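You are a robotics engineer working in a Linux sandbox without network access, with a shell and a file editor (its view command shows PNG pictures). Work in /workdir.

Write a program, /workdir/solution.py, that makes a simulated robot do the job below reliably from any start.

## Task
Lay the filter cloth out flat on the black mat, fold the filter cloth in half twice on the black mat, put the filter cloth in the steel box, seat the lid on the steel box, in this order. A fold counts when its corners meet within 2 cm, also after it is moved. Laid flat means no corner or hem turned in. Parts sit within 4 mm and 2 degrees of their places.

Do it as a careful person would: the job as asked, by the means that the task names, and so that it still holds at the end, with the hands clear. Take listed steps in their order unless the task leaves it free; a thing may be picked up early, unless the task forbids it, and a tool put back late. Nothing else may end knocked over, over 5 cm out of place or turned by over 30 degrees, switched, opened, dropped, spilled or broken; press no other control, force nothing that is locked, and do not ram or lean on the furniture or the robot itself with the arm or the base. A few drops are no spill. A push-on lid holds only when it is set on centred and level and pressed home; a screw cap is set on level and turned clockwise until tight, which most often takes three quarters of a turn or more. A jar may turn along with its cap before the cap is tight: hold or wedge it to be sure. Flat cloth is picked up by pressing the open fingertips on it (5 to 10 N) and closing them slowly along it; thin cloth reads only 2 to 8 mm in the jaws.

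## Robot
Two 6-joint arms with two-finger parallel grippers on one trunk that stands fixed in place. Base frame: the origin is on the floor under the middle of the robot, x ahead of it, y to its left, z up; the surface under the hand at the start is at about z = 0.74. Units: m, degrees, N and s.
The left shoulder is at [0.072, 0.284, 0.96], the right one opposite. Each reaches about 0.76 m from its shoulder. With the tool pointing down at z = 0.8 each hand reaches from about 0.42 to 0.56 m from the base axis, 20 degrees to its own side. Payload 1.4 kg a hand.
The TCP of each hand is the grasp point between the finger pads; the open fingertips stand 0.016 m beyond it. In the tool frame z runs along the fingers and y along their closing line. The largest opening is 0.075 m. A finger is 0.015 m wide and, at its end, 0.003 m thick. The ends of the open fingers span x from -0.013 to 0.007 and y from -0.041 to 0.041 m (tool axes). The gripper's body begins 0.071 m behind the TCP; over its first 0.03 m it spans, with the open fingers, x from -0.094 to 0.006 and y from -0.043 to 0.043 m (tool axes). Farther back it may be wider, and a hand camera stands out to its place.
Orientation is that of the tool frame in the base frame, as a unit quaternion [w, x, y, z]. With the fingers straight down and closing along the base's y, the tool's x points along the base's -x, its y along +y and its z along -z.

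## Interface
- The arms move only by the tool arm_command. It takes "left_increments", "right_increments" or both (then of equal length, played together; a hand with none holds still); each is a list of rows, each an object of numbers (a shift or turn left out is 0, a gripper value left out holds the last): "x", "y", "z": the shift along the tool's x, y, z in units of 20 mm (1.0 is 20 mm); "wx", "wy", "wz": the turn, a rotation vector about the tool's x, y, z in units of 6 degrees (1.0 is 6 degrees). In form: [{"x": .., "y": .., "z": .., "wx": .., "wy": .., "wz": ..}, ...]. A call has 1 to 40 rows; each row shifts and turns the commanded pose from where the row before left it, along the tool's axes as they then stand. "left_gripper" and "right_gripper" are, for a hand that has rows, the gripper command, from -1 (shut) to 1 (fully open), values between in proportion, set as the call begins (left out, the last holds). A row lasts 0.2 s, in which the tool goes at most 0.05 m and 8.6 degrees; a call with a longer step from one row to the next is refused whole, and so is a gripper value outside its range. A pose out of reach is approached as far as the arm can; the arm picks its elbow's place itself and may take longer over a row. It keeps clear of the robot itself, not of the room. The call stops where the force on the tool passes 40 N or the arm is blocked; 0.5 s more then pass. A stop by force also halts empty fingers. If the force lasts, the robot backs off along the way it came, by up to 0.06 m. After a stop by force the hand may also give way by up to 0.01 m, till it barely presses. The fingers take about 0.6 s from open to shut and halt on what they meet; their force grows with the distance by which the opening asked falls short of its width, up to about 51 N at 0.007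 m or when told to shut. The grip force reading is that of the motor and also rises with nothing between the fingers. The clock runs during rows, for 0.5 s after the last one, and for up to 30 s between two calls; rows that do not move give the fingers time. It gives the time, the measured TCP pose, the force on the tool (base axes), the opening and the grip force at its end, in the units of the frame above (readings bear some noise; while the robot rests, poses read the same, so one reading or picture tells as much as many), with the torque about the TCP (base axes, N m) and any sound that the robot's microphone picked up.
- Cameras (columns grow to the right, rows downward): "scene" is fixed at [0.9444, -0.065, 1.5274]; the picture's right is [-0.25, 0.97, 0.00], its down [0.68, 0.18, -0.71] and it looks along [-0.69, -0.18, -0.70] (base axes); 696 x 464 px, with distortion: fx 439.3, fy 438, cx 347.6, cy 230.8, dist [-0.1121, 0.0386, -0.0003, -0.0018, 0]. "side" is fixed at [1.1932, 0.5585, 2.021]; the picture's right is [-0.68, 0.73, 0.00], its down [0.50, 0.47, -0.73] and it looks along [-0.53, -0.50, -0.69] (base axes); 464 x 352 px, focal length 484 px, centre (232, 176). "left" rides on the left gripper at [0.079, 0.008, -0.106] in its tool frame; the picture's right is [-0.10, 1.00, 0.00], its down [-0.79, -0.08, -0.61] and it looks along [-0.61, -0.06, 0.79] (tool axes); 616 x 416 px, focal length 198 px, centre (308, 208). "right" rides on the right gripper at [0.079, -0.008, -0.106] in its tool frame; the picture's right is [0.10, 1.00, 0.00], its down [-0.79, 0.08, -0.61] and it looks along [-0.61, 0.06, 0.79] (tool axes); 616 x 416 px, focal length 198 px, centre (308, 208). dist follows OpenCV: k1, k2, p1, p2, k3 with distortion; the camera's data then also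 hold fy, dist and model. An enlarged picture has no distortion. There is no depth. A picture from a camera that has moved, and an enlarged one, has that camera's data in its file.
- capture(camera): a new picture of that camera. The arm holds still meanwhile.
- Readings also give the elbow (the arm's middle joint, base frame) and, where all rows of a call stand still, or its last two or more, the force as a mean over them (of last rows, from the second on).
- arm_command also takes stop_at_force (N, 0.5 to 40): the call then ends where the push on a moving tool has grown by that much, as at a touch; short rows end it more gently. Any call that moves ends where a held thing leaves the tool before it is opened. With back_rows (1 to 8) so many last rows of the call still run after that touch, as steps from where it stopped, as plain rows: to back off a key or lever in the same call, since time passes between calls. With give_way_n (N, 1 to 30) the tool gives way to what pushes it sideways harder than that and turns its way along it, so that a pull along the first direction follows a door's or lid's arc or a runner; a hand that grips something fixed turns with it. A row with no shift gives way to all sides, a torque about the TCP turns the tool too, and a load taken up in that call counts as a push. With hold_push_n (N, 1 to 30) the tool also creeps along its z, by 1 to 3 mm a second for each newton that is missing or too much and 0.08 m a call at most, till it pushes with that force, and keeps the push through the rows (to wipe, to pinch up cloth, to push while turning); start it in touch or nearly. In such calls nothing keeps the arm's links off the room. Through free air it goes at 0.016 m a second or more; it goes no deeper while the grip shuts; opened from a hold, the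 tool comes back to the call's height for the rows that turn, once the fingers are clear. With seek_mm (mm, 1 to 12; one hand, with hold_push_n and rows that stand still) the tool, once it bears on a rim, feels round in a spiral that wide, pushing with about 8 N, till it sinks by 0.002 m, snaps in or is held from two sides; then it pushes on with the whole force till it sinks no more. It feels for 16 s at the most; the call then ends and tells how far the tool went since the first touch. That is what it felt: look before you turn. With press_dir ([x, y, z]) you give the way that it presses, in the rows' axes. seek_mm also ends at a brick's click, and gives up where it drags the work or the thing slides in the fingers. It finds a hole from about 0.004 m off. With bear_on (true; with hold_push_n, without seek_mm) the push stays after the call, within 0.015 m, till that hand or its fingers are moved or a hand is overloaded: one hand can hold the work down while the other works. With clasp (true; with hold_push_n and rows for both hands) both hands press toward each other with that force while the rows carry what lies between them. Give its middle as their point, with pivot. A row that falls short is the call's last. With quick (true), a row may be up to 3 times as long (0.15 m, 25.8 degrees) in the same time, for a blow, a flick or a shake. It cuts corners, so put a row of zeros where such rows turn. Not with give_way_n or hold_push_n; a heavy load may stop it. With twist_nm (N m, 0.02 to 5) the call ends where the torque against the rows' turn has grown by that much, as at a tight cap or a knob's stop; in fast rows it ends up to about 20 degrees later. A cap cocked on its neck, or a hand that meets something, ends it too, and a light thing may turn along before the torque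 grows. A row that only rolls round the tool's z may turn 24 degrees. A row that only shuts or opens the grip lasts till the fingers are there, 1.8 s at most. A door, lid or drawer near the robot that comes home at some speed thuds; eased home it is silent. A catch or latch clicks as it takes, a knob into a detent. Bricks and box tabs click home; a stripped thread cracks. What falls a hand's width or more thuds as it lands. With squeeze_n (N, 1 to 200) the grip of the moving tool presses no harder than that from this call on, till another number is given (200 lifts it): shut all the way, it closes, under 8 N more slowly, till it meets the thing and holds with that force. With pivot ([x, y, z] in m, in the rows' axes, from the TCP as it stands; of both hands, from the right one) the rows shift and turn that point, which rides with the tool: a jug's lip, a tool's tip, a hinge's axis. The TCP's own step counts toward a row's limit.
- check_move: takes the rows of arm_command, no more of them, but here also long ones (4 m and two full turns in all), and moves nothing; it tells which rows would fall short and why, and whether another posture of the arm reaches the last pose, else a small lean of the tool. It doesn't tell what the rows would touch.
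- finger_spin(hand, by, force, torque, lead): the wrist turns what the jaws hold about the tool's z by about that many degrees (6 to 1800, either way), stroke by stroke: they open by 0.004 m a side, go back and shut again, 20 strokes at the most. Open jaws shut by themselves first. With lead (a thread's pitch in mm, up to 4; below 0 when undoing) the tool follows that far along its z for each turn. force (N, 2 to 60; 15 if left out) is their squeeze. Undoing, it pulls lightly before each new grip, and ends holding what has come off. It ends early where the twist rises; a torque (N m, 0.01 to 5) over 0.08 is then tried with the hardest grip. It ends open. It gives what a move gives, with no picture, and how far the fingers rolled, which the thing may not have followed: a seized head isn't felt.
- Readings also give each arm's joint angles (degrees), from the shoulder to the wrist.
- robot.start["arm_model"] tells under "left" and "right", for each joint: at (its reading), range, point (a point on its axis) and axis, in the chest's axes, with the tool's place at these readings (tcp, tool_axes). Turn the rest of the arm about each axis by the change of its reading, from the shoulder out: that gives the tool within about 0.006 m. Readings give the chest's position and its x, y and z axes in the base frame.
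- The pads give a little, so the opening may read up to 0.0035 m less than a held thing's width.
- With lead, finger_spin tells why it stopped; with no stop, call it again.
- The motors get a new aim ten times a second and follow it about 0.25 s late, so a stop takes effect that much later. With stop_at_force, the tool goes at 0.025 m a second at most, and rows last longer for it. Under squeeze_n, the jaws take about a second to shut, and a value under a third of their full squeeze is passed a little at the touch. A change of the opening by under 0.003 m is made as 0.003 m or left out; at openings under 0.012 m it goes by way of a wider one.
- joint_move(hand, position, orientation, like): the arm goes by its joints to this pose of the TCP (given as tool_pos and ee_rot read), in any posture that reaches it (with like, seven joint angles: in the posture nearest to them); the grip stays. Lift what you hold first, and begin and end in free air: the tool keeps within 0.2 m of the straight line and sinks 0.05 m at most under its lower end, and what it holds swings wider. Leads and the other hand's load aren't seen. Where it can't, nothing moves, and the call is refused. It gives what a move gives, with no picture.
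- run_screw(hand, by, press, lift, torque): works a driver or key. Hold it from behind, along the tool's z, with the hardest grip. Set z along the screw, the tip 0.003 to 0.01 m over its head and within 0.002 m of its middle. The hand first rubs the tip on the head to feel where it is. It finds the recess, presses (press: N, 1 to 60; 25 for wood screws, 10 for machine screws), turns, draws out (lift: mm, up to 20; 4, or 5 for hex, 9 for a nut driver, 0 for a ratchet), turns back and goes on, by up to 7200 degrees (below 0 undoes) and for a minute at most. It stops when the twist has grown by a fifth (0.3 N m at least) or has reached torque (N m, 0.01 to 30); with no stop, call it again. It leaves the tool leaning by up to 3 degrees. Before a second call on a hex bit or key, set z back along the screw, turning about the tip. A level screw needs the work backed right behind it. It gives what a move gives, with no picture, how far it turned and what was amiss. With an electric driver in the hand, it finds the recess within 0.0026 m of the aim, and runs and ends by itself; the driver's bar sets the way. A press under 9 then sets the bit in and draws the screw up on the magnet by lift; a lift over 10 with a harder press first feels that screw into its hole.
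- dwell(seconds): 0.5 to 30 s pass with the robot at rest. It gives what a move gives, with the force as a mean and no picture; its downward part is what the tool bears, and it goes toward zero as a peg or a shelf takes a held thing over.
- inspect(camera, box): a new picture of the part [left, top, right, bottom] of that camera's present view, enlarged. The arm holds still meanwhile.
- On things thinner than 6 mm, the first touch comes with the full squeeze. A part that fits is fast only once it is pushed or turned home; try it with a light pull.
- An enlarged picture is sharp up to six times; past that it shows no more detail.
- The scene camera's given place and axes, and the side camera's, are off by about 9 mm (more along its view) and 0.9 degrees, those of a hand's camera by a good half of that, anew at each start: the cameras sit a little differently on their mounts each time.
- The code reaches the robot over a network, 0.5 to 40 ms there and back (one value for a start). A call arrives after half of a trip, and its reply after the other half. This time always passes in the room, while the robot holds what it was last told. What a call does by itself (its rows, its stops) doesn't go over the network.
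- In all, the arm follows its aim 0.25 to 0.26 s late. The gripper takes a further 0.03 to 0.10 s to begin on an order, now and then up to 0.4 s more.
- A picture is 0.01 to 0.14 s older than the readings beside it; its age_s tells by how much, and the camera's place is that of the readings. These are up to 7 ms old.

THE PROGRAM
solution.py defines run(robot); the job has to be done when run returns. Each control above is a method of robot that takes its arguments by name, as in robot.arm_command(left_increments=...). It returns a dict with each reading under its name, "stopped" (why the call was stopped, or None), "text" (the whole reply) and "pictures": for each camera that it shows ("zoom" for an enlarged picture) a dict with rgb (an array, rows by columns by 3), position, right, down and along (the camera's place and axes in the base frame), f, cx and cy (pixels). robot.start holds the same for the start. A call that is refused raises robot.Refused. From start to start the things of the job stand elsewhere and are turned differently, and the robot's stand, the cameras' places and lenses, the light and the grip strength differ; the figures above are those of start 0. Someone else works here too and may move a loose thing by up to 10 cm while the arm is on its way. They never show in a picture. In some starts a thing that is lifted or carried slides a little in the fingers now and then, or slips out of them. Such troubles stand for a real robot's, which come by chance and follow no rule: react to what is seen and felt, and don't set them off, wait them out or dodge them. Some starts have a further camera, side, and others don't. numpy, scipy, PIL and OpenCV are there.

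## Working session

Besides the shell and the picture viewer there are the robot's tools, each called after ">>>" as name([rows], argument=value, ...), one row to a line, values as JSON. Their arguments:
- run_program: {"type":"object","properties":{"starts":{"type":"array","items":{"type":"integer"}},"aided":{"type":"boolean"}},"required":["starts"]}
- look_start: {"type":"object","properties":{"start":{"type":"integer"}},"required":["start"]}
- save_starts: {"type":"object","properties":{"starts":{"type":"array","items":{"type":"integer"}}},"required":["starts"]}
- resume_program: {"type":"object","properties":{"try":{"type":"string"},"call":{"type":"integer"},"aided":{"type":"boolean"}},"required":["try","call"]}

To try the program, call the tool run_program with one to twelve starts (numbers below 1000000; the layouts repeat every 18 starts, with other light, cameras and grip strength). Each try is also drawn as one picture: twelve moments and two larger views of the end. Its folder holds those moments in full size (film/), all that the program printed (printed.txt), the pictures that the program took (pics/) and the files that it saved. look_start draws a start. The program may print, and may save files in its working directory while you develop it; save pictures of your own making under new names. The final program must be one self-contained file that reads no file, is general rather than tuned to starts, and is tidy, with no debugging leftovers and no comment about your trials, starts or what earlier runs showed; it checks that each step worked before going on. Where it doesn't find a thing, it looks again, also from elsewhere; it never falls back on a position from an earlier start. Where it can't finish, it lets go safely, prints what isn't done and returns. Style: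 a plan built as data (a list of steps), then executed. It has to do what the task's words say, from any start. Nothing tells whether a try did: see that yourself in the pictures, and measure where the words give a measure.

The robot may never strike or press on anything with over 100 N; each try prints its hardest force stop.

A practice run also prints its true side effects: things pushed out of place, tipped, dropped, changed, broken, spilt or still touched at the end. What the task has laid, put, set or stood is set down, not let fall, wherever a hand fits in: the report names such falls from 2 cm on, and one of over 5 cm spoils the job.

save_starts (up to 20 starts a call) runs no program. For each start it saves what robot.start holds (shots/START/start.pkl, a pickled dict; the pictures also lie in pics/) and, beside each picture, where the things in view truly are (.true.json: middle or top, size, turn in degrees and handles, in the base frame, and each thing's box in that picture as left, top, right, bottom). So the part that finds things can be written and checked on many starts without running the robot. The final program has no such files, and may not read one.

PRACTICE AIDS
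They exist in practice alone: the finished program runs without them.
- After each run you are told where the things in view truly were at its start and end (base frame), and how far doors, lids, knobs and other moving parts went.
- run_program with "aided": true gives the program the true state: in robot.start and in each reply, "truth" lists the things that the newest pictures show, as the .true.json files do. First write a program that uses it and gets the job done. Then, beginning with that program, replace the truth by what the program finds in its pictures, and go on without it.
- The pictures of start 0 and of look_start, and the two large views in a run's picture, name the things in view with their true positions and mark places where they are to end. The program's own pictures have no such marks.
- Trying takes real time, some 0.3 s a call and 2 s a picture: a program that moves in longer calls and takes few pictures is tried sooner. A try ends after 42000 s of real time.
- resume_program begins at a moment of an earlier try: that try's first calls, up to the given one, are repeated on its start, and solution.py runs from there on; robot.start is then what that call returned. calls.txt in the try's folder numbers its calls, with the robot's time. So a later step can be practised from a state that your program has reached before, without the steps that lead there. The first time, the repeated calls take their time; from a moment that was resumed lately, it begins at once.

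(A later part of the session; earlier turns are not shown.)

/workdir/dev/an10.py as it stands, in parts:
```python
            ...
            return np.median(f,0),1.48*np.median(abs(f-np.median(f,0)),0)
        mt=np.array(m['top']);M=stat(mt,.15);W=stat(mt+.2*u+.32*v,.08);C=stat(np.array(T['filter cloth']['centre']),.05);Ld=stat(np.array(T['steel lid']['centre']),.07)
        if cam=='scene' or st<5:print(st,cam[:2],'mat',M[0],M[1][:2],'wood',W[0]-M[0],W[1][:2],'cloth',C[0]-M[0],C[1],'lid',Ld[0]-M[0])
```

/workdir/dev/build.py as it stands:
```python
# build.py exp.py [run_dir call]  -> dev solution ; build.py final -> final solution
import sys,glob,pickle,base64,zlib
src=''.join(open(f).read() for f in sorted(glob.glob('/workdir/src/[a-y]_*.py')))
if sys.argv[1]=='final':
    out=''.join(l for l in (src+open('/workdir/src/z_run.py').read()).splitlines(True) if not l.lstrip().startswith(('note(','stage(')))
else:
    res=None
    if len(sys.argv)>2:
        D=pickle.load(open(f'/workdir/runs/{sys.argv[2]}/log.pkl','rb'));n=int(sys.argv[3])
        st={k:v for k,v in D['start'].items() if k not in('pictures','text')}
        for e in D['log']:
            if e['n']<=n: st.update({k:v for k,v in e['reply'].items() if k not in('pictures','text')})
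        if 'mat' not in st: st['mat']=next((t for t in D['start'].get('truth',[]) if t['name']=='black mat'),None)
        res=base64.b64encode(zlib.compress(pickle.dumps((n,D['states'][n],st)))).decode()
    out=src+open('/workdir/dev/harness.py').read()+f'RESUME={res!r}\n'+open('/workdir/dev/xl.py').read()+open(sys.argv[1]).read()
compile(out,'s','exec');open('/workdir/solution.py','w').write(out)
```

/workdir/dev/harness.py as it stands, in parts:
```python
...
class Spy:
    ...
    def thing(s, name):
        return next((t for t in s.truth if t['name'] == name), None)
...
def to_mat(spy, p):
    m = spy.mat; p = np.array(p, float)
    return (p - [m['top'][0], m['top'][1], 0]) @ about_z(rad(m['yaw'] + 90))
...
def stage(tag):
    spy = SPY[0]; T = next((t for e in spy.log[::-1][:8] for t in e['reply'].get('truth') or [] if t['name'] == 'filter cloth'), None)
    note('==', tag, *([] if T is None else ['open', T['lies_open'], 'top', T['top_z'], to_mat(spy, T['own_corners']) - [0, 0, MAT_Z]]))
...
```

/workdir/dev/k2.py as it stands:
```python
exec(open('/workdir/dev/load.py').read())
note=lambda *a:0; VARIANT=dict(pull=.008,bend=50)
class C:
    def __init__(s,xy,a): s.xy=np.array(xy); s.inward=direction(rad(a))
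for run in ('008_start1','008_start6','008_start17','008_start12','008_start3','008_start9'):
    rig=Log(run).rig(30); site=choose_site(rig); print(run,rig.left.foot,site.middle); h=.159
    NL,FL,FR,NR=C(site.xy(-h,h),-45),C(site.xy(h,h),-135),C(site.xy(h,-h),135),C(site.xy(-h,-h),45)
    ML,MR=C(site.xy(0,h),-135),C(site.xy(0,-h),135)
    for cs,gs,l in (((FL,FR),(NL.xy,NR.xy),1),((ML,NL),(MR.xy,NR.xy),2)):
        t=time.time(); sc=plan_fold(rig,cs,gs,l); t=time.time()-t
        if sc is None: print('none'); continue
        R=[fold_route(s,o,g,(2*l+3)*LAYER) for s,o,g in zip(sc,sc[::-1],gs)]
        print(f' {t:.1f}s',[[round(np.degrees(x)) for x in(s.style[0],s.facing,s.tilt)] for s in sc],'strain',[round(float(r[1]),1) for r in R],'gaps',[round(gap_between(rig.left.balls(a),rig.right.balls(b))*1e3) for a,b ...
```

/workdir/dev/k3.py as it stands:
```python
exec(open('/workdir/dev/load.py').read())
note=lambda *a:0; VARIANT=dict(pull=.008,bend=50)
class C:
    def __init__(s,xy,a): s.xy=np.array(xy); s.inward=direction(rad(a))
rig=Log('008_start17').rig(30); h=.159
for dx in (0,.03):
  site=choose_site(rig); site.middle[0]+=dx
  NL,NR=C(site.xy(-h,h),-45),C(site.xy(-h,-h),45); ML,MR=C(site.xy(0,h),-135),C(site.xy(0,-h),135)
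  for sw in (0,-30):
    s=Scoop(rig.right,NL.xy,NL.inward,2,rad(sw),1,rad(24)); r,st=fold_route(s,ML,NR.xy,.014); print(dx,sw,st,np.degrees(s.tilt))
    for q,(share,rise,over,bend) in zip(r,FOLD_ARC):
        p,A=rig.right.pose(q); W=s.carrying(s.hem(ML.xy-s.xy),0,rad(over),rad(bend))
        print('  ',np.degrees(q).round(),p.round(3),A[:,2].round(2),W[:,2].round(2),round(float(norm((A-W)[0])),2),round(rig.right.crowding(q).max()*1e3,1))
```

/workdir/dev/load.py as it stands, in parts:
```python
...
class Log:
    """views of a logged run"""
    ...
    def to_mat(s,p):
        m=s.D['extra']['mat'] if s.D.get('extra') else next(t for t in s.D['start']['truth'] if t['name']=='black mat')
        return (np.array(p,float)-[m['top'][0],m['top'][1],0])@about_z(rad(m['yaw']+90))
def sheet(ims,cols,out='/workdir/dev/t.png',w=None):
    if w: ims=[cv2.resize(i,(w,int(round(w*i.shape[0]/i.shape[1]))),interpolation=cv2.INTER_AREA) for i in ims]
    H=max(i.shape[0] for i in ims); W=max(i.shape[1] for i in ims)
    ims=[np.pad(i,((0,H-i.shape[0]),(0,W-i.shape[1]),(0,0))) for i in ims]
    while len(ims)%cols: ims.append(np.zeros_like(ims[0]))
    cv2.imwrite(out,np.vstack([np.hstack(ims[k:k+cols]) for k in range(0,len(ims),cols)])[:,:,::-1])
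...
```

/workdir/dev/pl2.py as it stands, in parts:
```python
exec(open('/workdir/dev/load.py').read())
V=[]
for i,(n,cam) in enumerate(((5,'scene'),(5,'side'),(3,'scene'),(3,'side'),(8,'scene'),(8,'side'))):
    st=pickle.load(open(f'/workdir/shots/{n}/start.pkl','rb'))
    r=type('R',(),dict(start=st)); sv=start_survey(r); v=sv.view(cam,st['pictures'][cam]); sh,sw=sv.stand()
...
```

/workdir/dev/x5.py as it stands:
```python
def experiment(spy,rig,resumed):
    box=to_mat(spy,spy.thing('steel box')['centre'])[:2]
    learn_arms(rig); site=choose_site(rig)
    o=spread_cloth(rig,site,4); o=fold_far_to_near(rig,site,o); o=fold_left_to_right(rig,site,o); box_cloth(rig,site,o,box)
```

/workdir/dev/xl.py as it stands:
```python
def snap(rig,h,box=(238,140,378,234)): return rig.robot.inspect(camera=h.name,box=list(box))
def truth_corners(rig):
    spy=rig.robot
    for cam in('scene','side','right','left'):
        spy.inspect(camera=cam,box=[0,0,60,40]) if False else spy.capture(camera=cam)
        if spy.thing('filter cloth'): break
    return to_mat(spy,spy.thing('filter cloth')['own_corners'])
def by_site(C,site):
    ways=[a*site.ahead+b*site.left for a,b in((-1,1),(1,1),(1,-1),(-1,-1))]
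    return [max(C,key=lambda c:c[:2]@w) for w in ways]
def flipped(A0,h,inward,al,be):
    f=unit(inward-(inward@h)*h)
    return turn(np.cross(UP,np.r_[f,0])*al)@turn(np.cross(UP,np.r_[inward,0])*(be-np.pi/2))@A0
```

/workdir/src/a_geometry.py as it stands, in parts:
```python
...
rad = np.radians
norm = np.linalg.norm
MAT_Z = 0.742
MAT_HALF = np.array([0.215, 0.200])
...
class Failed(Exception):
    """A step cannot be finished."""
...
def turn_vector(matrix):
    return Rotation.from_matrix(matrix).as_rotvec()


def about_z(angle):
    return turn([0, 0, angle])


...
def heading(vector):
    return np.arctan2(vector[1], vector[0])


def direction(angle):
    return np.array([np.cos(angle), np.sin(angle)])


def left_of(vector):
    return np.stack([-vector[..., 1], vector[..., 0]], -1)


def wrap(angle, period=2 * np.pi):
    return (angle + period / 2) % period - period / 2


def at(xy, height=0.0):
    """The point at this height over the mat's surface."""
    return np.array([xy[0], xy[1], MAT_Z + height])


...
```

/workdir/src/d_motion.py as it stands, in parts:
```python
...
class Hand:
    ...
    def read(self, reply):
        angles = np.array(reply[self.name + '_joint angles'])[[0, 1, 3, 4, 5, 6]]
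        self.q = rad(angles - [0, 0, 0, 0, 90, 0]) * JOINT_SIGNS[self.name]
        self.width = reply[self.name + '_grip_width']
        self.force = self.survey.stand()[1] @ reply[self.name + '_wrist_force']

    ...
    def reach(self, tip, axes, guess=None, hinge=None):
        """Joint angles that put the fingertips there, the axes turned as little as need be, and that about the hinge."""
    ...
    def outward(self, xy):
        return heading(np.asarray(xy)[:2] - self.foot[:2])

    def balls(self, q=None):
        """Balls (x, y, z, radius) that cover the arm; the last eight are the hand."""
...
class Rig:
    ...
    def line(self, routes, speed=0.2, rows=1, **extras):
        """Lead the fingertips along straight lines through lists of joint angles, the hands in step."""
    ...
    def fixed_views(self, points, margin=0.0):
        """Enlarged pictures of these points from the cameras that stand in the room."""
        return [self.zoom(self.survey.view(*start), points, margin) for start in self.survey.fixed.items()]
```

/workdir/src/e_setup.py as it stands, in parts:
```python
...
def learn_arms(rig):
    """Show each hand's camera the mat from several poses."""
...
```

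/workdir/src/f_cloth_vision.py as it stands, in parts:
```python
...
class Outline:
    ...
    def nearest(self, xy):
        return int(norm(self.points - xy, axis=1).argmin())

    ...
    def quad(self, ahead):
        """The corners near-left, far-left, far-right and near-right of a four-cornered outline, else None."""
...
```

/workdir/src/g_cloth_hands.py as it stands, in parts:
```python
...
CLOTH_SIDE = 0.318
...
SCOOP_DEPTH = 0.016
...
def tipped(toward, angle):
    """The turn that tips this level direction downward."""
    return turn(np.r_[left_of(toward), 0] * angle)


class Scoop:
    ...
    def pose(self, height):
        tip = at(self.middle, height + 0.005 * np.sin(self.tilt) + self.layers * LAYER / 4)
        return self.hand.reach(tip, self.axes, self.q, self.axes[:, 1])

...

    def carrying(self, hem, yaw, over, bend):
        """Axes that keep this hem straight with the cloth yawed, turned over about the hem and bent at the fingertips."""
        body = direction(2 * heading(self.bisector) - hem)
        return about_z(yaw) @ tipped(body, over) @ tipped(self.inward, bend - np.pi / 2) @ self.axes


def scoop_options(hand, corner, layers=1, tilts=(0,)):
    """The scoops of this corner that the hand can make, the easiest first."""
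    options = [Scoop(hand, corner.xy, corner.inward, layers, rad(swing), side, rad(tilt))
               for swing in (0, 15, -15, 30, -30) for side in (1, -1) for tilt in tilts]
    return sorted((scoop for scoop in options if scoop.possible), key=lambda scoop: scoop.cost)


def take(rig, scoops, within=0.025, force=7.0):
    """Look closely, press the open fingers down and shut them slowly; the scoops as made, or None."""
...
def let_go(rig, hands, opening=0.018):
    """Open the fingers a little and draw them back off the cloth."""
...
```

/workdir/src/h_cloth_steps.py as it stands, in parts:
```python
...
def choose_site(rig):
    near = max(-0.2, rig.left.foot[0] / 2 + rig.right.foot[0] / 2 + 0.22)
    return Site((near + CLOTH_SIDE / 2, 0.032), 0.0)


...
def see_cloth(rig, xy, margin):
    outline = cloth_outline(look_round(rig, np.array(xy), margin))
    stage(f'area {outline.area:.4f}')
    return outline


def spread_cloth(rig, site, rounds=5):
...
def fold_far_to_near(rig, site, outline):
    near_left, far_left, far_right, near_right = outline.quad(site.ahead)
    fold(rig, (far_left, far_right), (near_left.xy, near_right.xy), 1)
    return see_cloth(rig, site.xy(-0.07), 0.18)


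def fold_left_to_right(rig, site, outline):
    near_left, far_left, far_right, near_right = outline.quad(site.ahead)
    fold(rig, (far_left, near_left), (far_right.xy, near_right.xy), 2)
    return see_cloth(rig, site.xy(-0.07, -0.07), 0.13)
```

```bash
cd /workdir && sed -i 's/^PLATE = .*/PLATE = np.array([[-0.09, -0.432, 0.795], [0.161, 0.432, 0.858]])/' src/d_motion.py && python3 dev/k3.py && python3 dev/k2.py
```

```text
0 0 3.4906993412986815 41.99999999999999
   [ 68.  44. 108. -26. -11.  -8.] [-0.191  0.174  0.777] [ 0.48  0.66 -0.58] [ 0.59  0.63 -0.51] 0.18 0.1
   [ 73.  40. 125. -55. -24.   1.] [-0.191  0.147  0.818] [ 0.66  0.68 -0.31] [ 0.8   0.58 -0.16] 0.27 0.1
   [ 76.  33. 137. -67. -38.  19.] [-0.191  0.091  0.865] [ 0.79  0.59 -0.17] [ 0.96  0.28 -0.04] 0.44 0.1
   [ 77.  20. 142. -49. -43.  29.] [-0.191  0.032  0.886] [ 0.83  0.49 -0.28] [ 1.   -0.03 -0.06] 0.64 0.2
   [ 80.  26. 127.  -6. -66.  21.] [-0.191 -0.027  0.871] [ 0.94  0.05 -0.33] [ 0.97 -0.18 -0.14] 0.55 0.1
   [ 69.  35. 104.  46. -47. -24.] [-0.191 -0.074  0.827] [ 0.68 -0.32 -0.66] [ 0.91 -0.26 -0.31] 0.97 0.3
   [ 46.  30. 111.  40. -13. -59.] [-0.191 -0.104  0.777] [ 0.16 -0.2  -0.97] [ 0.83 -0.21 -0.52] 1.04 0.1
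   [  49.   16.  147.    0.  -21. -111.] [-0.191 -0.116  0.756] [ 0.46 -0.04 -0.89] [ 0.79 -0.16 -0.59] 0.43 0.1
0 -30 2.230452052521831 41.99999999999999
   [ 63.  55.  69.  30.   2. -25.] [-0.191  0.174  0.777] [ 0.19  0.4  -0.9 ] [ 0.69  0.32 -0.65] 0.63 0.2
   [ 69.  60.  50.  58. -24. -49.] [-0.191  0.147  0.818] [ 0.47  0.04 -0.88] [ 0.76  0.37 -0.52] 0.38 0.1
   [ 75.  48.  66.  59. -47. -56.] [-0.191  0.091  0.865] [ 0.74 -0.12 -0.67] [ 0.82  0.24 -0.51] 0.14 0.0
   [ 75.  38.  82.  59. -54. -67.] [-0.191  0.032  0.886] [ 0.8  -0.21 -0.57] [ 0.84  0.06 -0.54] 0.07 0.0
   [ 71.  33.  93.  58. -50. -64.] [-0.191 -0.027  0.871] [ 0.73 -0.3  -0.62] [ 0.83  0.06 -0.56] 0.18 0.0
   [ 60.  29. 104.  50. -33. -61.] [-0.191 -0.074  0.827] [ 0.47 -0.31 -0.83] [ 0.81  0.12 -0.58] 0.46 0.1
   [ 33.  12. 153. -15.   8. -77.] [-0.191 -0.104  0.777] [ 0.35  0.37 -0.86] [ 0.78  0.21 -0.6 ] 0.59 0.1
   [ 28.  18. 152. -17.  12. -78.] [-0.191 -0.116  0.756] [ 0.29  0.38 -0.88] [ 0.76  0.26 -0.59] 0.66 0.1
0.03 0 0.9808148479822877 24.000000000000004
   [ 64.  49.  89.   2.  -9. -18.] [-0.161  0.174  0.777] [ 0.43  0.51 -0.75] [ 0.43  0.51 -0.75] 0.0 0.0
   [ 67.  37. 112. -25. -19. -18.] [-0.161  0.147  0.818] [ 0.63  0.58 -0.53] [ 0.68  0.57 -0.45] 0.1 0.0
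   [ 70.  33.  96.  17. -37. -21.] [-0.161  0.091  0.865] [ 0.74  0.2  -0.65] [ 0.89  0.32 -0.34] 0.28 0.1
   [ 69.  24. 106.  25. -47. -57.] [-0.161  0.032  0.886] [ 0.81  0.   -0.59] [ 0.93  0.02 -0.36] 0.27 0.1
   [ 64.  16. 117.  25. -44. -73.] [-0.161 -0.027  0.871] [ 0.75 -0.08 -0.66] [ 0.9  -0.08 -0.42] 0.29 0.0
   [ 55.   9. 138.   8. -33. -93.] [-0.161 -0.074  0.827] [ 0.67 -0.03 -0.74] [ 0.83 -0.08 -0.55] 0.25 0.0
   [ 52.  16. 147.  -8. -32. -99.] [-0.161 -0.104  0.777] [ 0.66 -0.06 -0.75] [ 0.72  0.03 -0.69] 0.14 0.0
   [ 45.  19. 155. -26. -23. -94.] [-0.161 -0.116  0.756] [ 0.63  0.06 -0.77] [ 0.68  0.1  -0.73] 0.09 0.0
0.03 -30 1.5537441877800482 41.99999999999999
   [ 64.  52.  77.  17. -11. -32.] [-0.161  0.174  0.777] [ 0.42  0.39 -0.82] [ 0.69  0.32 -0.65] 0.38 0.1
   [ 64.  47.  75.  31. -16. -41.] [-0.161  0.147  0.818] [ 0.46  0.26 -0.85] [ 0.76  0.37 -0.52] 0.39 0.1
   [ 69.  36.  88.  32. -39. -53.] [-0.161  0.091  0.865] [ 0.72  0.06 -0.69] [ 0.82  0.24 -0.51] 0.17 0.0
   [ 69.  24. 105.  26. -48. -59.] [-0.161  0.032  0.886] [ 0.81 -0.01 -0.59] [ 0.84  0.06 -0.54] 0.06 0.0
   [ 64.  19. 113.  28. -44. -58.] [-0.161 -0.027  0.871] [ 0.74 -0.09 -0.67] [ 0.83  0.06 -0.56] 0.14 0.0
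   [ 53.  17. 119.  27. -28. -59.] [-0.161 -0.074  0.827] [ 0.53 -0.09 -0.84] [ 0.81  0.12 -0.58] 0.38 0.1
   [ 36.  14. 149. -16.  -2. -74.] [-0.161 -0.104  0.777] [ 0.47  0.27 -0.84] [ 0.78  0.21 -0.6 ] 0.46 0.1
   [ 37.  17. 149. -17.  -8. -78.] [-0.161 -0.116  0.756] [ 0.49  0.17 -0.86] [ 0.76  0.26 -0.59] 0.46 0.1
008_start1 [-0.368  0.373  0.96 ] [0.011 0.032]
 4.1s [[0, -45, 18], [15, 60, 16]] strain [0.0, 0.0] gaps [170, 160, 191, 248, 294, 299, 298, 285, 261, 252] end z [array([ 0.18, -0.64, -0.75]), array([ 0.23,  0.54, -0.81])]
 8.3s [[-15, -60, 24], [15, 60, 24]] strain [1.0, 2.9] gaps [23, 36, 78, 133, 138, 140, 139, 51, 109, 103] end z [array([-0.11, -0.54, -0.83]), array([ 0.59, -0.22, -0.78])]
008_start6 [-0.353  0.27   0.962] [0.024 0.032]
 4.1s [[-15, -60, 14], [0, 45, 22]] strain [0.0, 0.0] gaps [170, 162, 194, 251, 296, 299, 298, 288, 264, 255] end z [array([ 0.22, -0.51, -0.83]), array([ 0.14,  0.67, -0.72])]
 8.8s [[0, -45, 0], [15, 60, 24]] strain [1.5, 3.1] gaps [23, 28, 37, 88, 124, 103, 75, 59, 59, 108] end z [array([-0.26, -0.42, -0.87]), array([ 0.5 ,  0.18, -0.85])]
008_start17 [-0.415  0.269  0.961] [-0.039  0.032]
 4.6s [[-15, -60, 12], [0, 45, 22]] strain [0.0, 0.0] gaps [169, 159, 190, 247, 292, 298, 295, 284, 260, 251] end z [array([ 0.22, -0.48, -0.85]), array([ 0.14,  0.67, -0.72])]
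 9.3s [[0, -45, 0], [15, 60, 24]] strain [1.5, 2.9] gaps [23, 28, 37, 91, 117, 80, 82, 62, 42, 106] end z [array([-0.27, -0.41, -0.87]), array([ 0.5 ,  0.14, -0.86])]
008_start12 [-0.416  0.319  0.961] [-0.039  0.032]
 5.1s [[0, -45, 14], [0, 45, 18]] strain [0.2, 0.1] gaps [172, 164, 198, 264, 299, 301, 300, 298, 271, 263] end z [array([ 0.18, -0.57, -0.8 ]), array([ 0.18,  0.63, -0.75])]
 9.5s [[-15, -60, 24], [15, 60, 24]] strain [1.0, 2.6] gaps [23, 37, 78, 117, 138, 110, 103, 57, 101, 102] end z [array([-0.14, -0.37, -0.92]), array([ 0.55, -0.01, -0.83])]
008_start3 [-0.468  0.37   0.959] [-0.041  0.032]
 6.3s [[0, -45, 30], [0, 45, 26]] strain [0.4, 1.1] gaps [209, 200, 235, 297, 302, 304, 303, 300, 287, 275] end z [array([ 0.13, -0.72, -0.68]), array([ 0.28,  0.61, -0.74])]
 10.1s [[-15, -60, 24], [15, 60, 24]] strain [1.5, 0.1] gaps [17, 28, 64, 118, 138, 138, 138, 136, 120, 106] end z [array([-0.02, -0.65, -0.76]), array([ 0.68, -0.1 , -0.73])]
008_start9 [-0.466  0.269  0.96 ] [-0.041  0.032]
 5.3s [[-15, -60, 30], [0, 45, 32]] strain [0.8, 0.4] gaps [218, 206, 239, 297, 302, 303, 302, 299, 286, 275] end z [array([ 0.34, -0.61, -0.72]), array([ 0.08,  0.74, -0.66])]
 12.4s [[-15, -60, 24], [-15, 30, 26]] strain [1.4, 0.4] gaps [21, 34, 53, 28, 43, 78, 91, 106, 87, 84] end z [array([-0.09, -0.4 , -0.91]), array([ 0.64,  0.25, -0.73])]
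```

```bash
cd /workdir && sed -i 's/rig.right.foot\[0\] \/ 2 + 0.22)/rig.right.foot[0] \/ 2 + 0.245)/' src/h_cloth_steps.py && cat > dev/lay.py <<'E'
exec(open('/workdir/dev/load.py').read())
ims=[]
for n in range(18):
    st=pickle.load(open(f'/workdir/shots/{n}/start.pkl','rb'))
    T={t['name']:t for c in ('scene','side') for t in json.load(open(f'/workdir/shots/{n}/pics/000_{c}.true.json'))['things']}
    m=T['black mat']; a=rad(m['yaw']+90); M=lambda p:((np.array(p[:2])-m['top'][:2])@about_z(a)[:2,:2])
    im=np.full((330,340,3),255,np.uint8); P=lambda p:(int(170-p[1]*300),int(120-p[0]*300))
    def sq(c,h,yaw,col): cv2.polylines(im,[np.int32([P(c+about_z(yaw)[:2,:2]@(np.array(s)*h)) for s in((1,1),(1,-1),(-1,-1),(-1,1))])],True,col,1)
    sq(np.zeros(2),MAT_HALF,0,(0,0,0)); sq(np.array([.06,-.005]),np.array([.304,.46]),0,(160,100,0))
    L,B=T['steel lid'],T['steel box']; sq(M(L['centre']),.105,rad(L['yaw'])-a,(255,0,0)); sq(M(B['centre']),.103,rad(B['yaw'])-a,(0,0,255))
    fl,fr=M([.06,.3]),M([.06,-.3]); near=max(-.2,(fl[0]+fr[0])/2+.245); sq(np.array([near+.159,.032]),.159,0,(0,160,0))
    for f in(fl,fr): cv2.circle(im,P(f),4,(0,0,0),-1)
    cv2.circle(im,P(fr),int(.49*300),(200,200,200),1); cv2.circle(im,P(M(L['centre'])),3,(255,0,0),-1)
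    cv2.putText(im,f"{n} r{norm(M(L['centre'])-fr):.2f} box r{norm(M(B['centre'])-fr):.2f}",(4,320),0,.5,(0,0,0)); ims.append(im)
sheet(ims,6,w=300)
E
python3 dev/lay.py
```

```text
(no output)
```

View /workdir/dev/t.png

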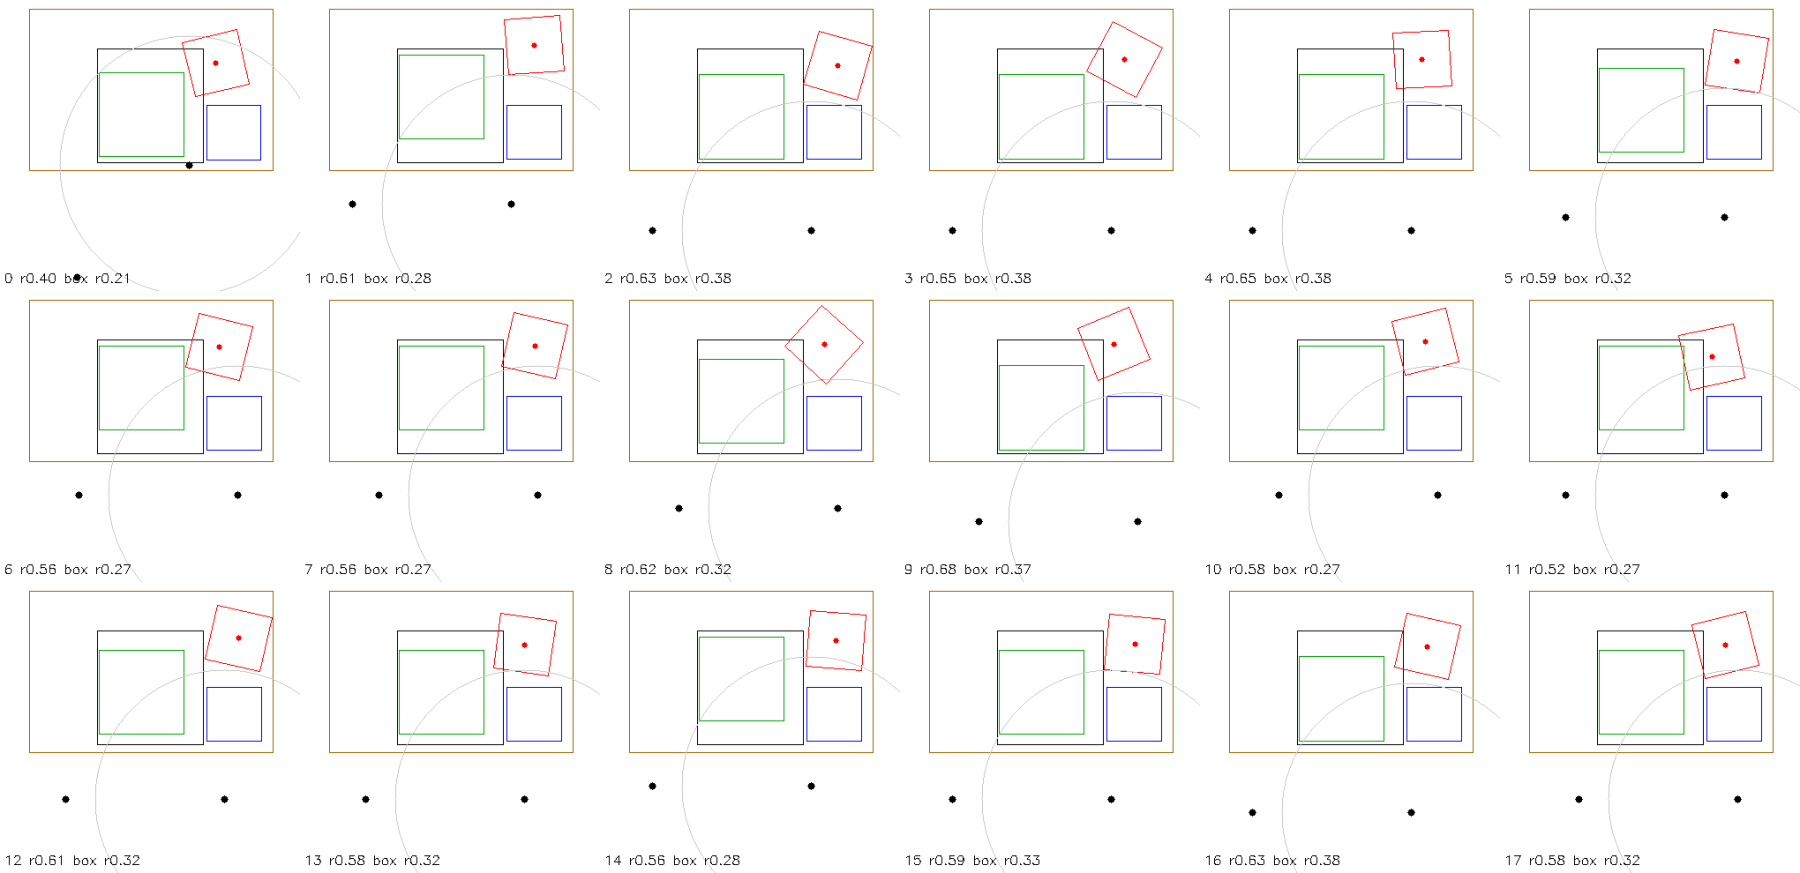

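```bash
cd /workdir && python3 - <<'E'
import re
p='src/g_cloth_hands.py'; s=open(p).read()
old=s[s.index("    def carrying(self"):s.index("def scoop_options")]
new='''    def carrying(self, hem, yaw, over, bend):
        """Axes that keep a line of this heading level, with the cloth yawed, turned over about it and bent at the fingertips."""
        body = left_of(direction(hem)) * np.sign(left_of(direction(hem)) @ self.bisector)
        return about_z(yaw) @ tipped(body, over) @ tipped(self.inward, bend - np.pi / 2) @ self.axes


'''
s=s.replace(old,new); open(p,'w').write(s)
E
cat > src/i_box.py <<'E'


# ---------------------------------------------------------------- into the box

BOX_HALF = 0.1015
BOX_RIM = 0.048


class Square:
    """A level square: its middle and the heading of one side."""

    def __init__(self, middle, yaw):
        self.middle, self.yaw = np.array(middle[:2]), wrap(yaw, np.pi / 2)

    def local(self, points):
        return (np.asarray(points)[..., :2] - self.middle) @ about_z(self.yaw)[:2, :2]

    def corners(self, half):
        return self.middle + half * np.array([[1, 1], [-1, 1], [-1, -1], [1, -1]]) @ about_z(-self.yaw)[:2, :2]


def wall_gap(box, balls):
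    aside = np.abs(box.local(balls)).max(1) - BOX_HALF
    return (np.hypot(aside, np.maximum(balls[:, 2] - MAT_Z - BOX_RIM, 0)) - balls[:, 3]).min()


def box_route(scoop, packet, box, yaw, flipped):
    """Joint angles that hang the folded cloth up and trail it into the box, and how badly the arm manages that."""
    hand, body, swing = scoop.hand, scoop.bisector, about_z(yaw)[:2, :2]
    held = scoop.xy + SCOOP_DEPTH * body - packet.middle
    length = ((packet.corners(CLOTH_SIDE / 4) - packet.middle - held) @ body).max()
    end = box.middle + swing @ (held - 2 * flipped * (held @ body) * body)
    onward = swing @ body * (1 - 2 * flipped)
    touch = length - VARIANT['short']
    lifting = [(packet.middle + held + share * length * body, rise, 0, over, bend) for share, rise, over, bend in (
        (0.15, 0.4 * length, 35, 45), (0.5, 0.85 * length, 70, 15), (0.6, length + 0.085, 90, 0))]
    laying = [(end + share * touch * onward, rise, yaw, 180 - over if flipped else over, -bend if flipped else bend)
              for share, rise, over, bend in ((1, length + 0.085, 90, 0), (1, length + 0.004, 90, 0),
                                              (0.66, 0.72 * length, 70, 15), (0.3, 0.37 * length, 45, 35),
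                                              (0, VARIANT['drop'], 5, VARIANT['last']))]
    between = ((lifting[-1][0] + laying[0][0]) / 2, length + 0.085, yaw / 2, 90, 0)
    route, strain, level = [scoop.q], 0.0, heading(body) + np.pi / 2
    for xy, rise, turned, over, bend in lifting + [between] + laying:
        axes = scoop.carrying(level, turned, rad(over), rad(bend))
        route.append(hand.reach(at(xy, rise), axes, route[-1]))
        place, actual = hand.pose(route[-1])
        strain = max(strain, norm(place - at(xy, rise)) / 0.002 + norm(turn_vector(axes.T @ actual)) / rad(12)
                     + max(0.005 - wall_gap(box, hand.balls(route[-1])), 0) / 0.004)
    return route[1:], strain


def plan_boxing(hand, grip, packet, box):
    """The scoop, the turn and the side up with which the hand best brings the folded cloth into the box."""
    plans = []
    for scoop in scoop_options(hand, grip, 4, (0, 20), (0,)):
        for quarter in (-1, 0, 1, 2, -2):
            yaw = wrap(box.yaw - packet.yaw, np.pi / 2) + quarter * np.pi / 2
            if abs(scoop.facing + yaw - hand.outward(box.middle)) < rad(110):
                plans += [(scoop.cost / 2 + abs(quarter) / 4 + box_route(scoop, packet, box, yaw, flipped)[1], scoop, yaw, flipped)
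                          for flipped in (False, True)]
    note('box plan', [(round(float(p[0]), 1), round(np.degrees(p[1].facing)), round(np.degrees(p[2])), p[3]) for p in sorted(plans, key=lambda p: p[0])[:3]])
    return min(plans, key=lambda plan: plan[0])[1:]


def box_cloth(rig, site, outline, box):
    centre, _, angle = cv2.minAreaRect(np.float32(outline.points))
    packet = Square(centre, rad(angle))
    grip = outline.quad(site.ahead)[3]
    if VARIANT['grip'] != 'corner':
        grip.inward = direction(packet.yaw + np.pi / 2)
        grip.xy = outline.points[outline.nearest(packet.middle - 0.08 * grip.inward + VARIANT['along'] * direction(packet.yaw))]
    else:
        grip.inward = direction(packet.yaw + np.pi / 4)
    scoop, yaw, flipped = plan_boxing(rig.right, grip, packet, box)
    made = take(rig, [scoop], 0.02)
    if not made:
        raise Failed('the folded cloth cannot be taken')
    route = box_route(made[0], packet, box, yaw, flipped)[0]
    if rig.line({rig.right: route[:5]}, speed=0.15):
        rig.fixed_views([rig.right.tip, at(box.middle)], 0.12); stage('hanging')
    if rig.line({rig.right: route[5:]}, speed=0.1):
        rig.fixed_views([at(box.middle)], 0.13); stage('laid in')
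        let_go(rig, [rig.right], 0.022)
    see_cloth(rig, box.middle, 0.13)
E
python3 - <<'E'
p='/workdir/src/g_cloth_hands.py'; s=open(p).read()
s=s.replace("def scoop_options(hand, corner, layers=1, tilts=(0,)):","def scoop_options(hand, corner, layers=1, tilts=(0,), swings=(0, 15, -15, 30, -30)):").replace("for swing in (0, 15, -15, 30, -30) for side","for swing in swings for side")
open(p,'w').write(s)
E
cat > dev/k4.py <<'E'
exec(open('/workdir/dev/load.py').read())
note=print; VARIANT=dict(pull=.008,bend=50,short=.0,drop=.02,last=75)
class C:
    def __init__(s,xy,a): s.xy=np.array(xy); s.inward=direction(rad(a))
for run in ('008_start1','008_start6','008_start17','008_start3','008_start9'):
    rig=Log(run).rig(30); site=choose_site(rig); h=.159; P=Square(site.xy(-h/2,-h/2),0); B=Square((-.1,-.317),0)
    for g,sh in ((C(site.xy(-h,-h),45),.025),(C(site.xy(-h/2,-h),90),0),(C(site.xy(-h/2,0),-90),0)):
        VARIANT['short']=sh; t=time.time(); plan_boxing(rig.right,g,P,B); print('   ',round(time.time()-t,1))
E
python3 dev/k4.py
```

```text
box plan [(0.5, -45, 0, True), (0.8, -45, 0, True), (0.9, 135, -90, True)]
    2.3
box plan [(0.0, 0, 0, False), (0.1, 0, 0, True), (0.2, 0, 0, False)]
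    1.5
box plan [(0.2, 0, 0, False), (0.2, 0, 0, True), (0.3, 0, 0, False)]
    1.1
box plan [(0.9, -45, 0, True), (1.0, -45, 0, True), (1.1, 135, -90, True)]
    3.1
box plan [(0.4, 0, 0, False), (0.4, 0, 0, True), (0.5, 0, 0, False)]
    1.2
box plan [(0.5, 0, 0, True), (0.5, 0, 90, True), (0.5, 0, 0, False)]
    1.8
box plan [(0.9, -45, 0, False), (0.9, -45, 0, True), (1.1, -45, 0, False)]
    2.7
box plan [(0.2, 0, 0, False), (0.2, 0, 0, True), (0.5, 0, -90, True)]
    1.1
box plan [(0.2, 0, 0, False), (0.2, 0, 0, True), (0.5, 0, 90, False)]
    1.7
box plan [(0.6, -45, 0, False), (0.6, -45, 0, True), (0.8, 135, -90, True)]
    2.7
box plan [(0.2, 0, 0, True), (0.2, 0, 0, False), (0.2, 0, 0, False)]
    1.5
box plan [(0.2, 0, 0, False), (0.2, 0, 0, True), (0.5, 0, -90, False)]
    1.7
box plan [(1.1, -45, 0, False), (1.1, -45, 0, True), (1.2, -45, 0, False)]
    3.1
box plan [(0.2, 0, 0, False), (0.2, 0, 0, True), (0.5, 0, -90, True)]
    1.6
box plan [(0.2, 0, 0, False), (0.2, 0, 0, True), (0.5, 0, 90, True)]
    1.9
```

```bash
cd /workdir && python3 - <<'E'
import json
T=[]
for n in range(18):
    t={t['name']:t for c in ('scene','side') for t in json.load(open(f'/workdir/shots/{n}/pics/000_{c}.true.json'))['things']}
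    T.append(t['steel lid']['centre'][:2])
open('/workdir/dev/xl.py','a').write(f'''LIDS=np.array({T})
def layout(spy):
    t=spy.thing('steel lid'); return int(norm(LIDS-t['centre'][:2],axis=1).argmin())
def true_square(spy,name):
    t=spy.thing(name); return Square(to_mat(spy,t['centre']),rad(t['yaw']-spy.mat['yaw']))
VARIANT=dict(pull=.008,bend=50,short=0,drop=.018,last=75,grip='side',along=0)
''')
E
cat > dev/x7.py <<'E'
def experiment(spy,rig,resumed):
    n=layout(spy); box=true_square(spy,'steel box')
    VARIANT.update([dict(grip='corner',short=.025,drop=.022),dict(along=0),dict(along=-.04)][[1,2,4,5,7,8,9,10,12,13,14,15,16,17].index(n)%3]); note(n,VARIANT)
    learn_arms(rig); site=choose_site(rig)
    o=spread_cloth(rig,site,4); o=fold_far_to_near(rig,site,o); o=fold_left_to_right(rig,site,o); box_cloth(rig,site,o,box)
E
python3 dev/build.py dev/x7.py
```

```text
(no output)
```

>>> run_program(starts=[1,2,4,5,7,8,9,10,12,13,14,17], aided=true)

```text
start 1: the program ran to its end; ended at 151 s after 110 calls; force stops 0; side effects: none; picture: runs/010_start1/film.png
truly, at the start (base frame, m): filter cloth middle [0.336, 0.196, 0.759], its own corners [[0.384, 0.274, 0.742], [0.355, 0.116, 0.743], [0.354, 0.059, 0.743], [0.232, 0.208, 0.741]], 28% lying open; black mat top [0.43, -0.07, 0.742], turned -90.0 degrees; cloth box top [0.33, -0.387, 0.744], turned -90.0 degrees; steel lid middle [0.659, -0.388, 0.757], turned -176.0 degrees; steel box middle [0.33, -0.387, 0.765], turned -90.0 degrees
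truly, at the end (base frame, m): filter cloth middle [0.453, -0.03, 0.743], its own corners [[0.614, -0.193, 0.746], [0.304, -0.184, 0.743], [0.293, 0.119, 0.744], [0.612, 0.129, 0.751]], 98% lying open; black mat top [0.43, -0.07, 0.742], turned -90.0 degrees; cloth box top [0.33, -0.387, 0.744], turned -90.0 degrees; steel lid middle [0.659, -0.388, 0.757], turned -176.0 degrees; steel box middle [0.33, -0.387, 0.765], turned -90.0 degrees
loth
    raise Failed('the cloth does not lie flat')
<run_path>.Failed: the cloth does not lie flat

start 2: the program ran to its end; ended at 132 s after 95 calls; force stops 0; side effects: none; picture: runs/010_start2/film.png
truly, at the start (base frame, m): filter cloth middle [0.433, 0.255, 0.755], its own corners [[0.466, 0.332, 0.743], [0.505, 0.214, 0.741], [0.466, 0.142, 0.741], [0.308, 0.277, 0.741]], 27% lying open; black mat top [0.53, -0.07, 0.742], turned -90.0 degrees; cloth box top [0.43, -0.387, 0.744], turned -90.0 degrees; steel lid middle [0.683, -0.403, 0.757], turned -106.0 degrees; steel box middle [0.43, -0.387, 0.765], turned -90.0 degrees
truly, at the end (base frame, m): filter cloth middle [0.648, -0.117, 0.756], its own corners [[0.463, -0.125, 0.747], [0.73, -0.244, 0.746], [0.658, 0.044, 0.743], [0.663, -0.208, 0.744]], 37% lying open; black mat top [0.53, -0.07, 0.742], turned -90.0 degrees; cloth box top [0.43, -0.387, 0.744], turned -90.0 degrees; steel lid middle [0.683, -0.403, 0.757], turned -106.0 degrees; steel box middle [0.43, -0.387, 0.765], turned -90.0 degrees
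loth
    raise Failed('the cloth does not lie flat')
<run_path>.Failed: the cloth does not lie flat

start 4: the program ran to its end; ended at 154 s after 111 calls; force stops 0; side effects: none; picture: runs/010_start4/film.png
truly, at the start (base frame, m): filter cloth middle [0.426, 0.224, 0.759], its own corners [[0.469, 0.3, 0.742], [0.477, 0.153, 0.749], [0.457, 0.109, 0.743], [0.357, 0.251, 0.741]], 27% lying open; black mat top [0.53, -0.07, 0.742], turned -90.0 degrees; cloth box top [0.43, -0.387, 0.744], turned -90.0 degrees; steel lid middle [0.706, -0.343, 0.758], turned 3.0 degrees; steel box middle [0.43, -0.387, 0.765], turned -90.0 degrees
truly, at the end (base frame, m): filter cloth middle [0.442, 0.006, 0.748], its own corners [[0.57, 0.145, 0.766], [0.628, -0.094, 0.752], [0.325, -0.168, 0.757], [0.334, 0.1, 0.747]], 70% lying open; black mat top [0.53, -0.07, 0.742], turned -90.0 degrees; cloth box top [0.43, -0.387, 0.744], turned -90.0 degrees; steel lid middle [0.706, -0.343, 0.758], turned 3.0 degrees; steel box middle [0.43, -0.387, 0.765], turned -90.0 degrees
loth
    raise Failed('the cloth does not lie flat')
<run_path>.Failed: the cloth does not lie flat

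start 5: the program ran to its end; ended at 162 s after 115 calls; force stops 0; side effects: none; picture: runs/010_start5/film.png
truly, at the start (base frame, m): filter cloth middle [0.428, 0.245, 0.755], its own corners [[0.451, 0.319, 0.742], [0.494, 0.209, 0.741], [0.464, 0.128, 0.743], [0.287, 0.281, 0.741]], 29% lying open; black mat top [0.48, -0.02, 0.742], turned -90.0 degrees; cloth box top [0.38, -0.337, 0.744], turned -90.0 degrees; steel lid middle [0.647, -0.348, 0.757], turned 171.0 degrees; steel box middle [0.38, -0.337, 0.765], turned -90.0 degrees
truly, at the end (base frame, m): filter cloth middle [0.431, 0.02, 0.744], its own corners [[0.285, -0.155, 0.743], [0.595, -0.124, 0.754], [0.58, 0.195, 0.744], [0.263, 0.155, 0.748]], 97% lying open; black mat top [0.48, -0.02, 0.742], turned -90.0 degrees; cloth box top [0.38, -0.337, 0.744], turned -90.0 degrees; steel lid middle [0.647, -0.348, 0.757], turned 171.0 degrees; steel box middle [0.38, -0.337, 0.765], turned -90.0 degrees
loth
    raise Failed('the cloth does not lie flat')
<run_path>.Failed: the cloth does not lie flat

start 7: the program ran to its end; ended at 166 s after 119 calls; force stops 0; side effects: none; picture: runs/010_start7/film.png
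truly, at the start (base frame, m): filter cloth middle [0.343, 0.367, 0.756], its own corners [[0.364, 0.458, 0.742], [0.421, 0.341, 0.741], [0.404, 0.249, 0.741], [0.205, 0.378, 0.741]], 30% lying open; black mat top [0.43, 0.03, 0.742], turned -90.0 degrees; cloth box top [0.33, -0.287, 0.744], turned -90.0 degrees; steel lid middle [0.623, -0.29, 0.757], turned -103.0 degrees; steel box middle [0.33, -0.287, 0.765], turned -90.0 degrees
truly, at the end (base frame, m): filter cloth middle [0.447, 0.036, 0.745], its own corners [[0.273, 0.168, 0.743], [0.593, 0.196, 0.743], [0.617, -0.115, 0.743], [0.367, 0.011, 0.745]], 87% lying open; black mat top [0.43, 0.03, 0.742], turned -90.0 degrees; cloth box top [0.33, -0.287, 0.744], turned -90.0 degrees; steel lid middle [0.623, -0.29, 0.757], turned -103.0 degrees; steel box middle [0.33, -0.287, 0.765], turned -90.0 degrees
loth
    raise Failed('the cloth does not lie flat')
<run_path>.Failed: the cloth does not lie flat

start 8: the program ran to its end; ended at 145 s after 104 calls; force stops 0; side effects: none; picture: runs/010_start8/film.png
truly, at the start (base frame, m): filter cloth middle [0.433, 0.312, 0.757], its own corners [[0.473, 0.395, 0.742], [0.509, 0.26, 0.744], [0.479, 0.2, 0.743], [0.339, 0.329, 0.741]], 28% lying open; black mat top [0.48, 0.03, 0.742], turned -90.0 degrees; cloth box top [0.38, -0.287, 0.744], turned -90.0 degrees; steel lid middle [0.678, -0.251, 0.758], turned -132.0 degrees; steel box middle [0.38, -0.287, 0.765], turned -90.0 degrees
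truly, at the end (base frame, m): filter cloth middle [0.444, 0.062, 0.744], its own corners [[0.61, -0.099, 0.744], [0.293, -0.092, 0.743], [0.274, 0.207, 0.756], [0.592, 0.227, 0.754]], 96% lying open; black mat top [0.48, 0.03, 0.742], turned -90.0 degrees; cloth box top [0.38, -0.287, 0.744], turned -90.0 degrees; steel lid middle [0.678, -0.251, 0.758], turned -132.0 degrees; steel box middle [0.38, -0.287, 0.765], turned -90.0 degrees
loth
    raise Failed('the cloth does not lie flat')
<run_path>.Failed: the cloth does not lie flat

start 9: the program ran to its end; ended at 156 s after 110 calls; force stops 0; side effects: none; picture: runs/010_start9/film.png
truly, at the start (base frame, m): filter cloth middle [0.445, 0.262, 0.756], its own corners [[0.444, 0.374, 0.742], [0.499, 0.254, 0.782], [0.543, 0.158, 0.743], [0.38, 0.189, 0.743]], 33% lying open; black mat top [0.53, 0.03, 0.742], turned -90.0 degrees; cloth box top [0.43, -0.287, 0.744], turned -90.0 degrees; steel lid middle [0.73, -0.211, 0.758], turned -68.0 degrees; steel box middle [0.43, -0.287, 0.765], turned -90.0 degrees
truly, at the end (base frame, m): filter cloth middle [0.469, 0.071, 0.744], its own corners [[0.637, -0.082, 0.743], [0.621, 0.234, 0.743], [0.308, 0.224, 0.752], [0.333, -0.073, 0.753]], 98% lying open; black mat top [0.53, 0.03, 0.742], turned -90.0 degrees; cloth box top [0.378, -0.305, 0.744], turned -71.0 degrees; steel lid middle [0.73, -0.211, 0.758], turned -68.0 degrees; steel box middle [0.378, -0.305, 0.765], turned -71.0 degrees
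loth
    raise Failed('the cloth does not lie flat')
<run_path>.Failed: the cloth does not lie flat

start 10: the program ran to its end; ended at 172 s after 114 calls; force stops 0; side effects: none; picture: runs/010_start10/film.png
truly, at the start (base frame, m): filter cloth middle [0.313, 0.327, 0.757], its own corners [[0.341, 0.419, 0.743], [0.386, 0.278, 0.741], [0.375, 0.209, 0.743], [0.198, 0.303, 0.741]], 27% lying open; black mat top [0.43, 0.03, 0.742], turned -90.0 degrees; cloth box top [0.33, -0.287, 0.744], turned -90.0 degrees; steel lid middle [0.639, -0.254, 0.758], turned 104.0 degrees; steel box middle [0.33, -0.287, 0.765], turned -90.0 degrees
truly, at the end (base frame, m): filter cloth middle [0.442, 0.059, 0.744], its own corners [[0.288, -0.105, 0.743], [0.603, -0.096, 0.747], [0.596, 0.224, 0.753], [0.286, 0.209, 0.743]], 98% lying open; black mat top [0.43, 0.03, 0.742], turned -90.0 degrees; cloth box top [0.33, -0.28, 0.744], turned -89.0 degrees; steel lid middle [0.639, -0.254, 0.758], turned 104.0 degrees; steel box middle [0.33, -0.28, 0.765], turned -89.0 degrees
fold
    raise Failed('the corners cannot be taken')
<run_path>.Failed: the corners cannot be taken

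start 12: the program ran to its end; ended at 176 s after 126 calls; force stops 2, the hardest at 46 N; side effects: none; picture: runs/010_start12/film.png
truly, at the start (base frame, m): filter cloth middle [0.421, 0.213, 0.758], its own corners [[0.411, 0.322, 0.744], [0.511, 0.198, 0.753], [0.506, 0.154, 0.751], [0.361, 0.16, 0.743]], 28% lying open; black mat top [0.48, -0.02, 0.742], turned -90.0 degrees; cloth box top [0.38, -0.337, 0.744], turned -90.0 degrees; steel lid middle [0.667, -0.355, 0.757], turned -13.0 degrees; steel box middle [0.38, -0.337, 0.765], turned -90.0 degrees
truly, at the end (base frame, m): filter cloth middle [0.454, 0.007, 0.743], its own corners [[0.613, -0.158, 0.743], [0.308, -0.136, 0.758], [0.296, 0.173, 0.743], [0.619, 0.162, 0.743]], 100% lying open; black mat top [0.48, -0.02, 0.742], turned -90.0 degrees; cloth box top [0.416, -0.338, 0.744], turned -91.0 degrees; steel lid middle [0.667, -0.355, 0.757], turned -13.0 degrees; steel box middle [0.416, -0.338, 0.765], turned -91.0 degrees
loth
    raise Failed('the cloth does not lie flat')
<run_path>.Failed: the cloth does not lie flat

start 13: the program ran to its end; ended at 197 s after 138 calls; force stops 3, the hardest at 43 N; side effects: none; picture: runs/010_start13/film.png
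truly, at the start (base frame, m): filter cloth middle [0.429, 0.252, 0.758], its own corners [[0.464, 0.34, 0.743], [0.502, 0.197, 0.741], [0.467, 0.133, 0.743], [0.354, 0.272, 0.741]], 25% lying open; black mat top [0.48, -0.02, 0.742], turned -90.0 degrees; cloth box top [0.38, -0.337, 0.744], turned -90.0 degrees; steel lid middle [0.643, -0.302, 0.758], turned -8.0 degrees; steel box middle [0.38, -0.337, 0.765], turned -90.0 degrees
truly, at the end (base frame, m): filter cloth middle [0.348, -0.014, 0.746], its own corners [[0.362, -0.224, 0.749], [0.46, -0.041, 0.744], [0.268, 0.197, 0.752], [0.494, 0.015, 0.758]], 54% lying open; black mat top [0.48, -0.02, 0.742], turned -90.0 degrees; cloth box top [0.382, -0.348, 0.744], turned -89.0 degrees; steel lid middle [0.643, -0.302, 0.758], turned -8.0 degrees; steel box middle [0.382, -0.348, 0.765], turned -89.0 degrees
loth
    raise Failed('the cloth does not lie flat')
<run_path>.Failed: the cloth does not lie flat

start 14: the program ran to its end; ended at 174 s after 111 calls; force stops 0; side effects: none; picture: runs/010_start14/film.png
truly, at the start (base frame, m): filter cloth middle [0.302, 0.295, 0.757], its own corners [[0.348, 0.389, 0.743], [0.377, 0.239, 0.759], [0.358, 0.192, 0.741], [0.203, 0.298, 0.741]], 29% lying open; black mat top [0.43, -0.07, 0.742], turned -90.0 degrees; cloth box top [0.33, -0.387, 0.744], turned -90.0 degrees; steel lid middle [0.608, -0.395, 0.757], turned 176.0 degrees; steel box middle [0.33, -0.387, 0.765], turned -90.0 degrees
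truly, at the end (base frame, m): filter cloth middle [0.379, -0.047, 0.745], its own corners [[0.297, -0.201, 0.744], [0.32, 0.117, 0.745], [0.314, 0.113, 0.748], [0.286, -0.207, 0.743]], 49% lying open; black mat top [0.43, -0.07, 0.742], turned -90.0 degrees; cloth box top [0.331, -0.39, 0.744], turned -90.0 degrees; steel lid middle [0.608, -0.395, 0.757], turned 176.0 degrees; steel box middle [0.331, -0.39, 0.765], turned -90.0 degrees
fold
    raise Failed('the corners cannot be taken')
<run_path>.Failed: the corners cannot be taken

start 17: the program ran to its end; ended at 159 s after 111 calls; force stops 1, the hardest at 40 N; side effects: none; picture: runs/010_start17/film.png
truly, at the start (base frame, m): filter cloth middle [0.399, 0.304, 0.757], its own corners [[0.391, 0.382, 0.743], [0.477, 0.292, 0.741], [0.479, 0.201, 0.743], [0.255, 0.291, 0.741]], 29% lying open; black mat top [0.48, 0.03, 0.742], turned -90.0 degrees; cloth box top [0.38, -0.287, 0.744], turned -90.0 degrees; steel lid middle [0.642, -0.254, 0.758], turned -76.0 degrees; steel box middle [0.38, -0.287, 0.765], turned -90.0 degrees
truly, at the end (base frame, m): filter cloth middle [0.462, 0.105, 0.75], its own corners [[0.677, 0.024, 0.748], [0.518, 0.035, 0.763], [0.332, 0.278, 0.741], [0.403, 0.084, 0.757]], 39% lying open; black mat top [0.48, 0.03, 0.742], turned -90.0 degrees; cloth box top [0.371, -0.287, 0.744], turned -88.0 degrees; steel lid middle [0.642, -0.254, 0.758], turned -76.0 degrees; steel box middle [0.371, -0.287, 0.765], turned -88.0 degrees
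loth
    raise Failed('the cloth does not lie flat')
<run_path>.Failed: the cloth does not lie flat
```

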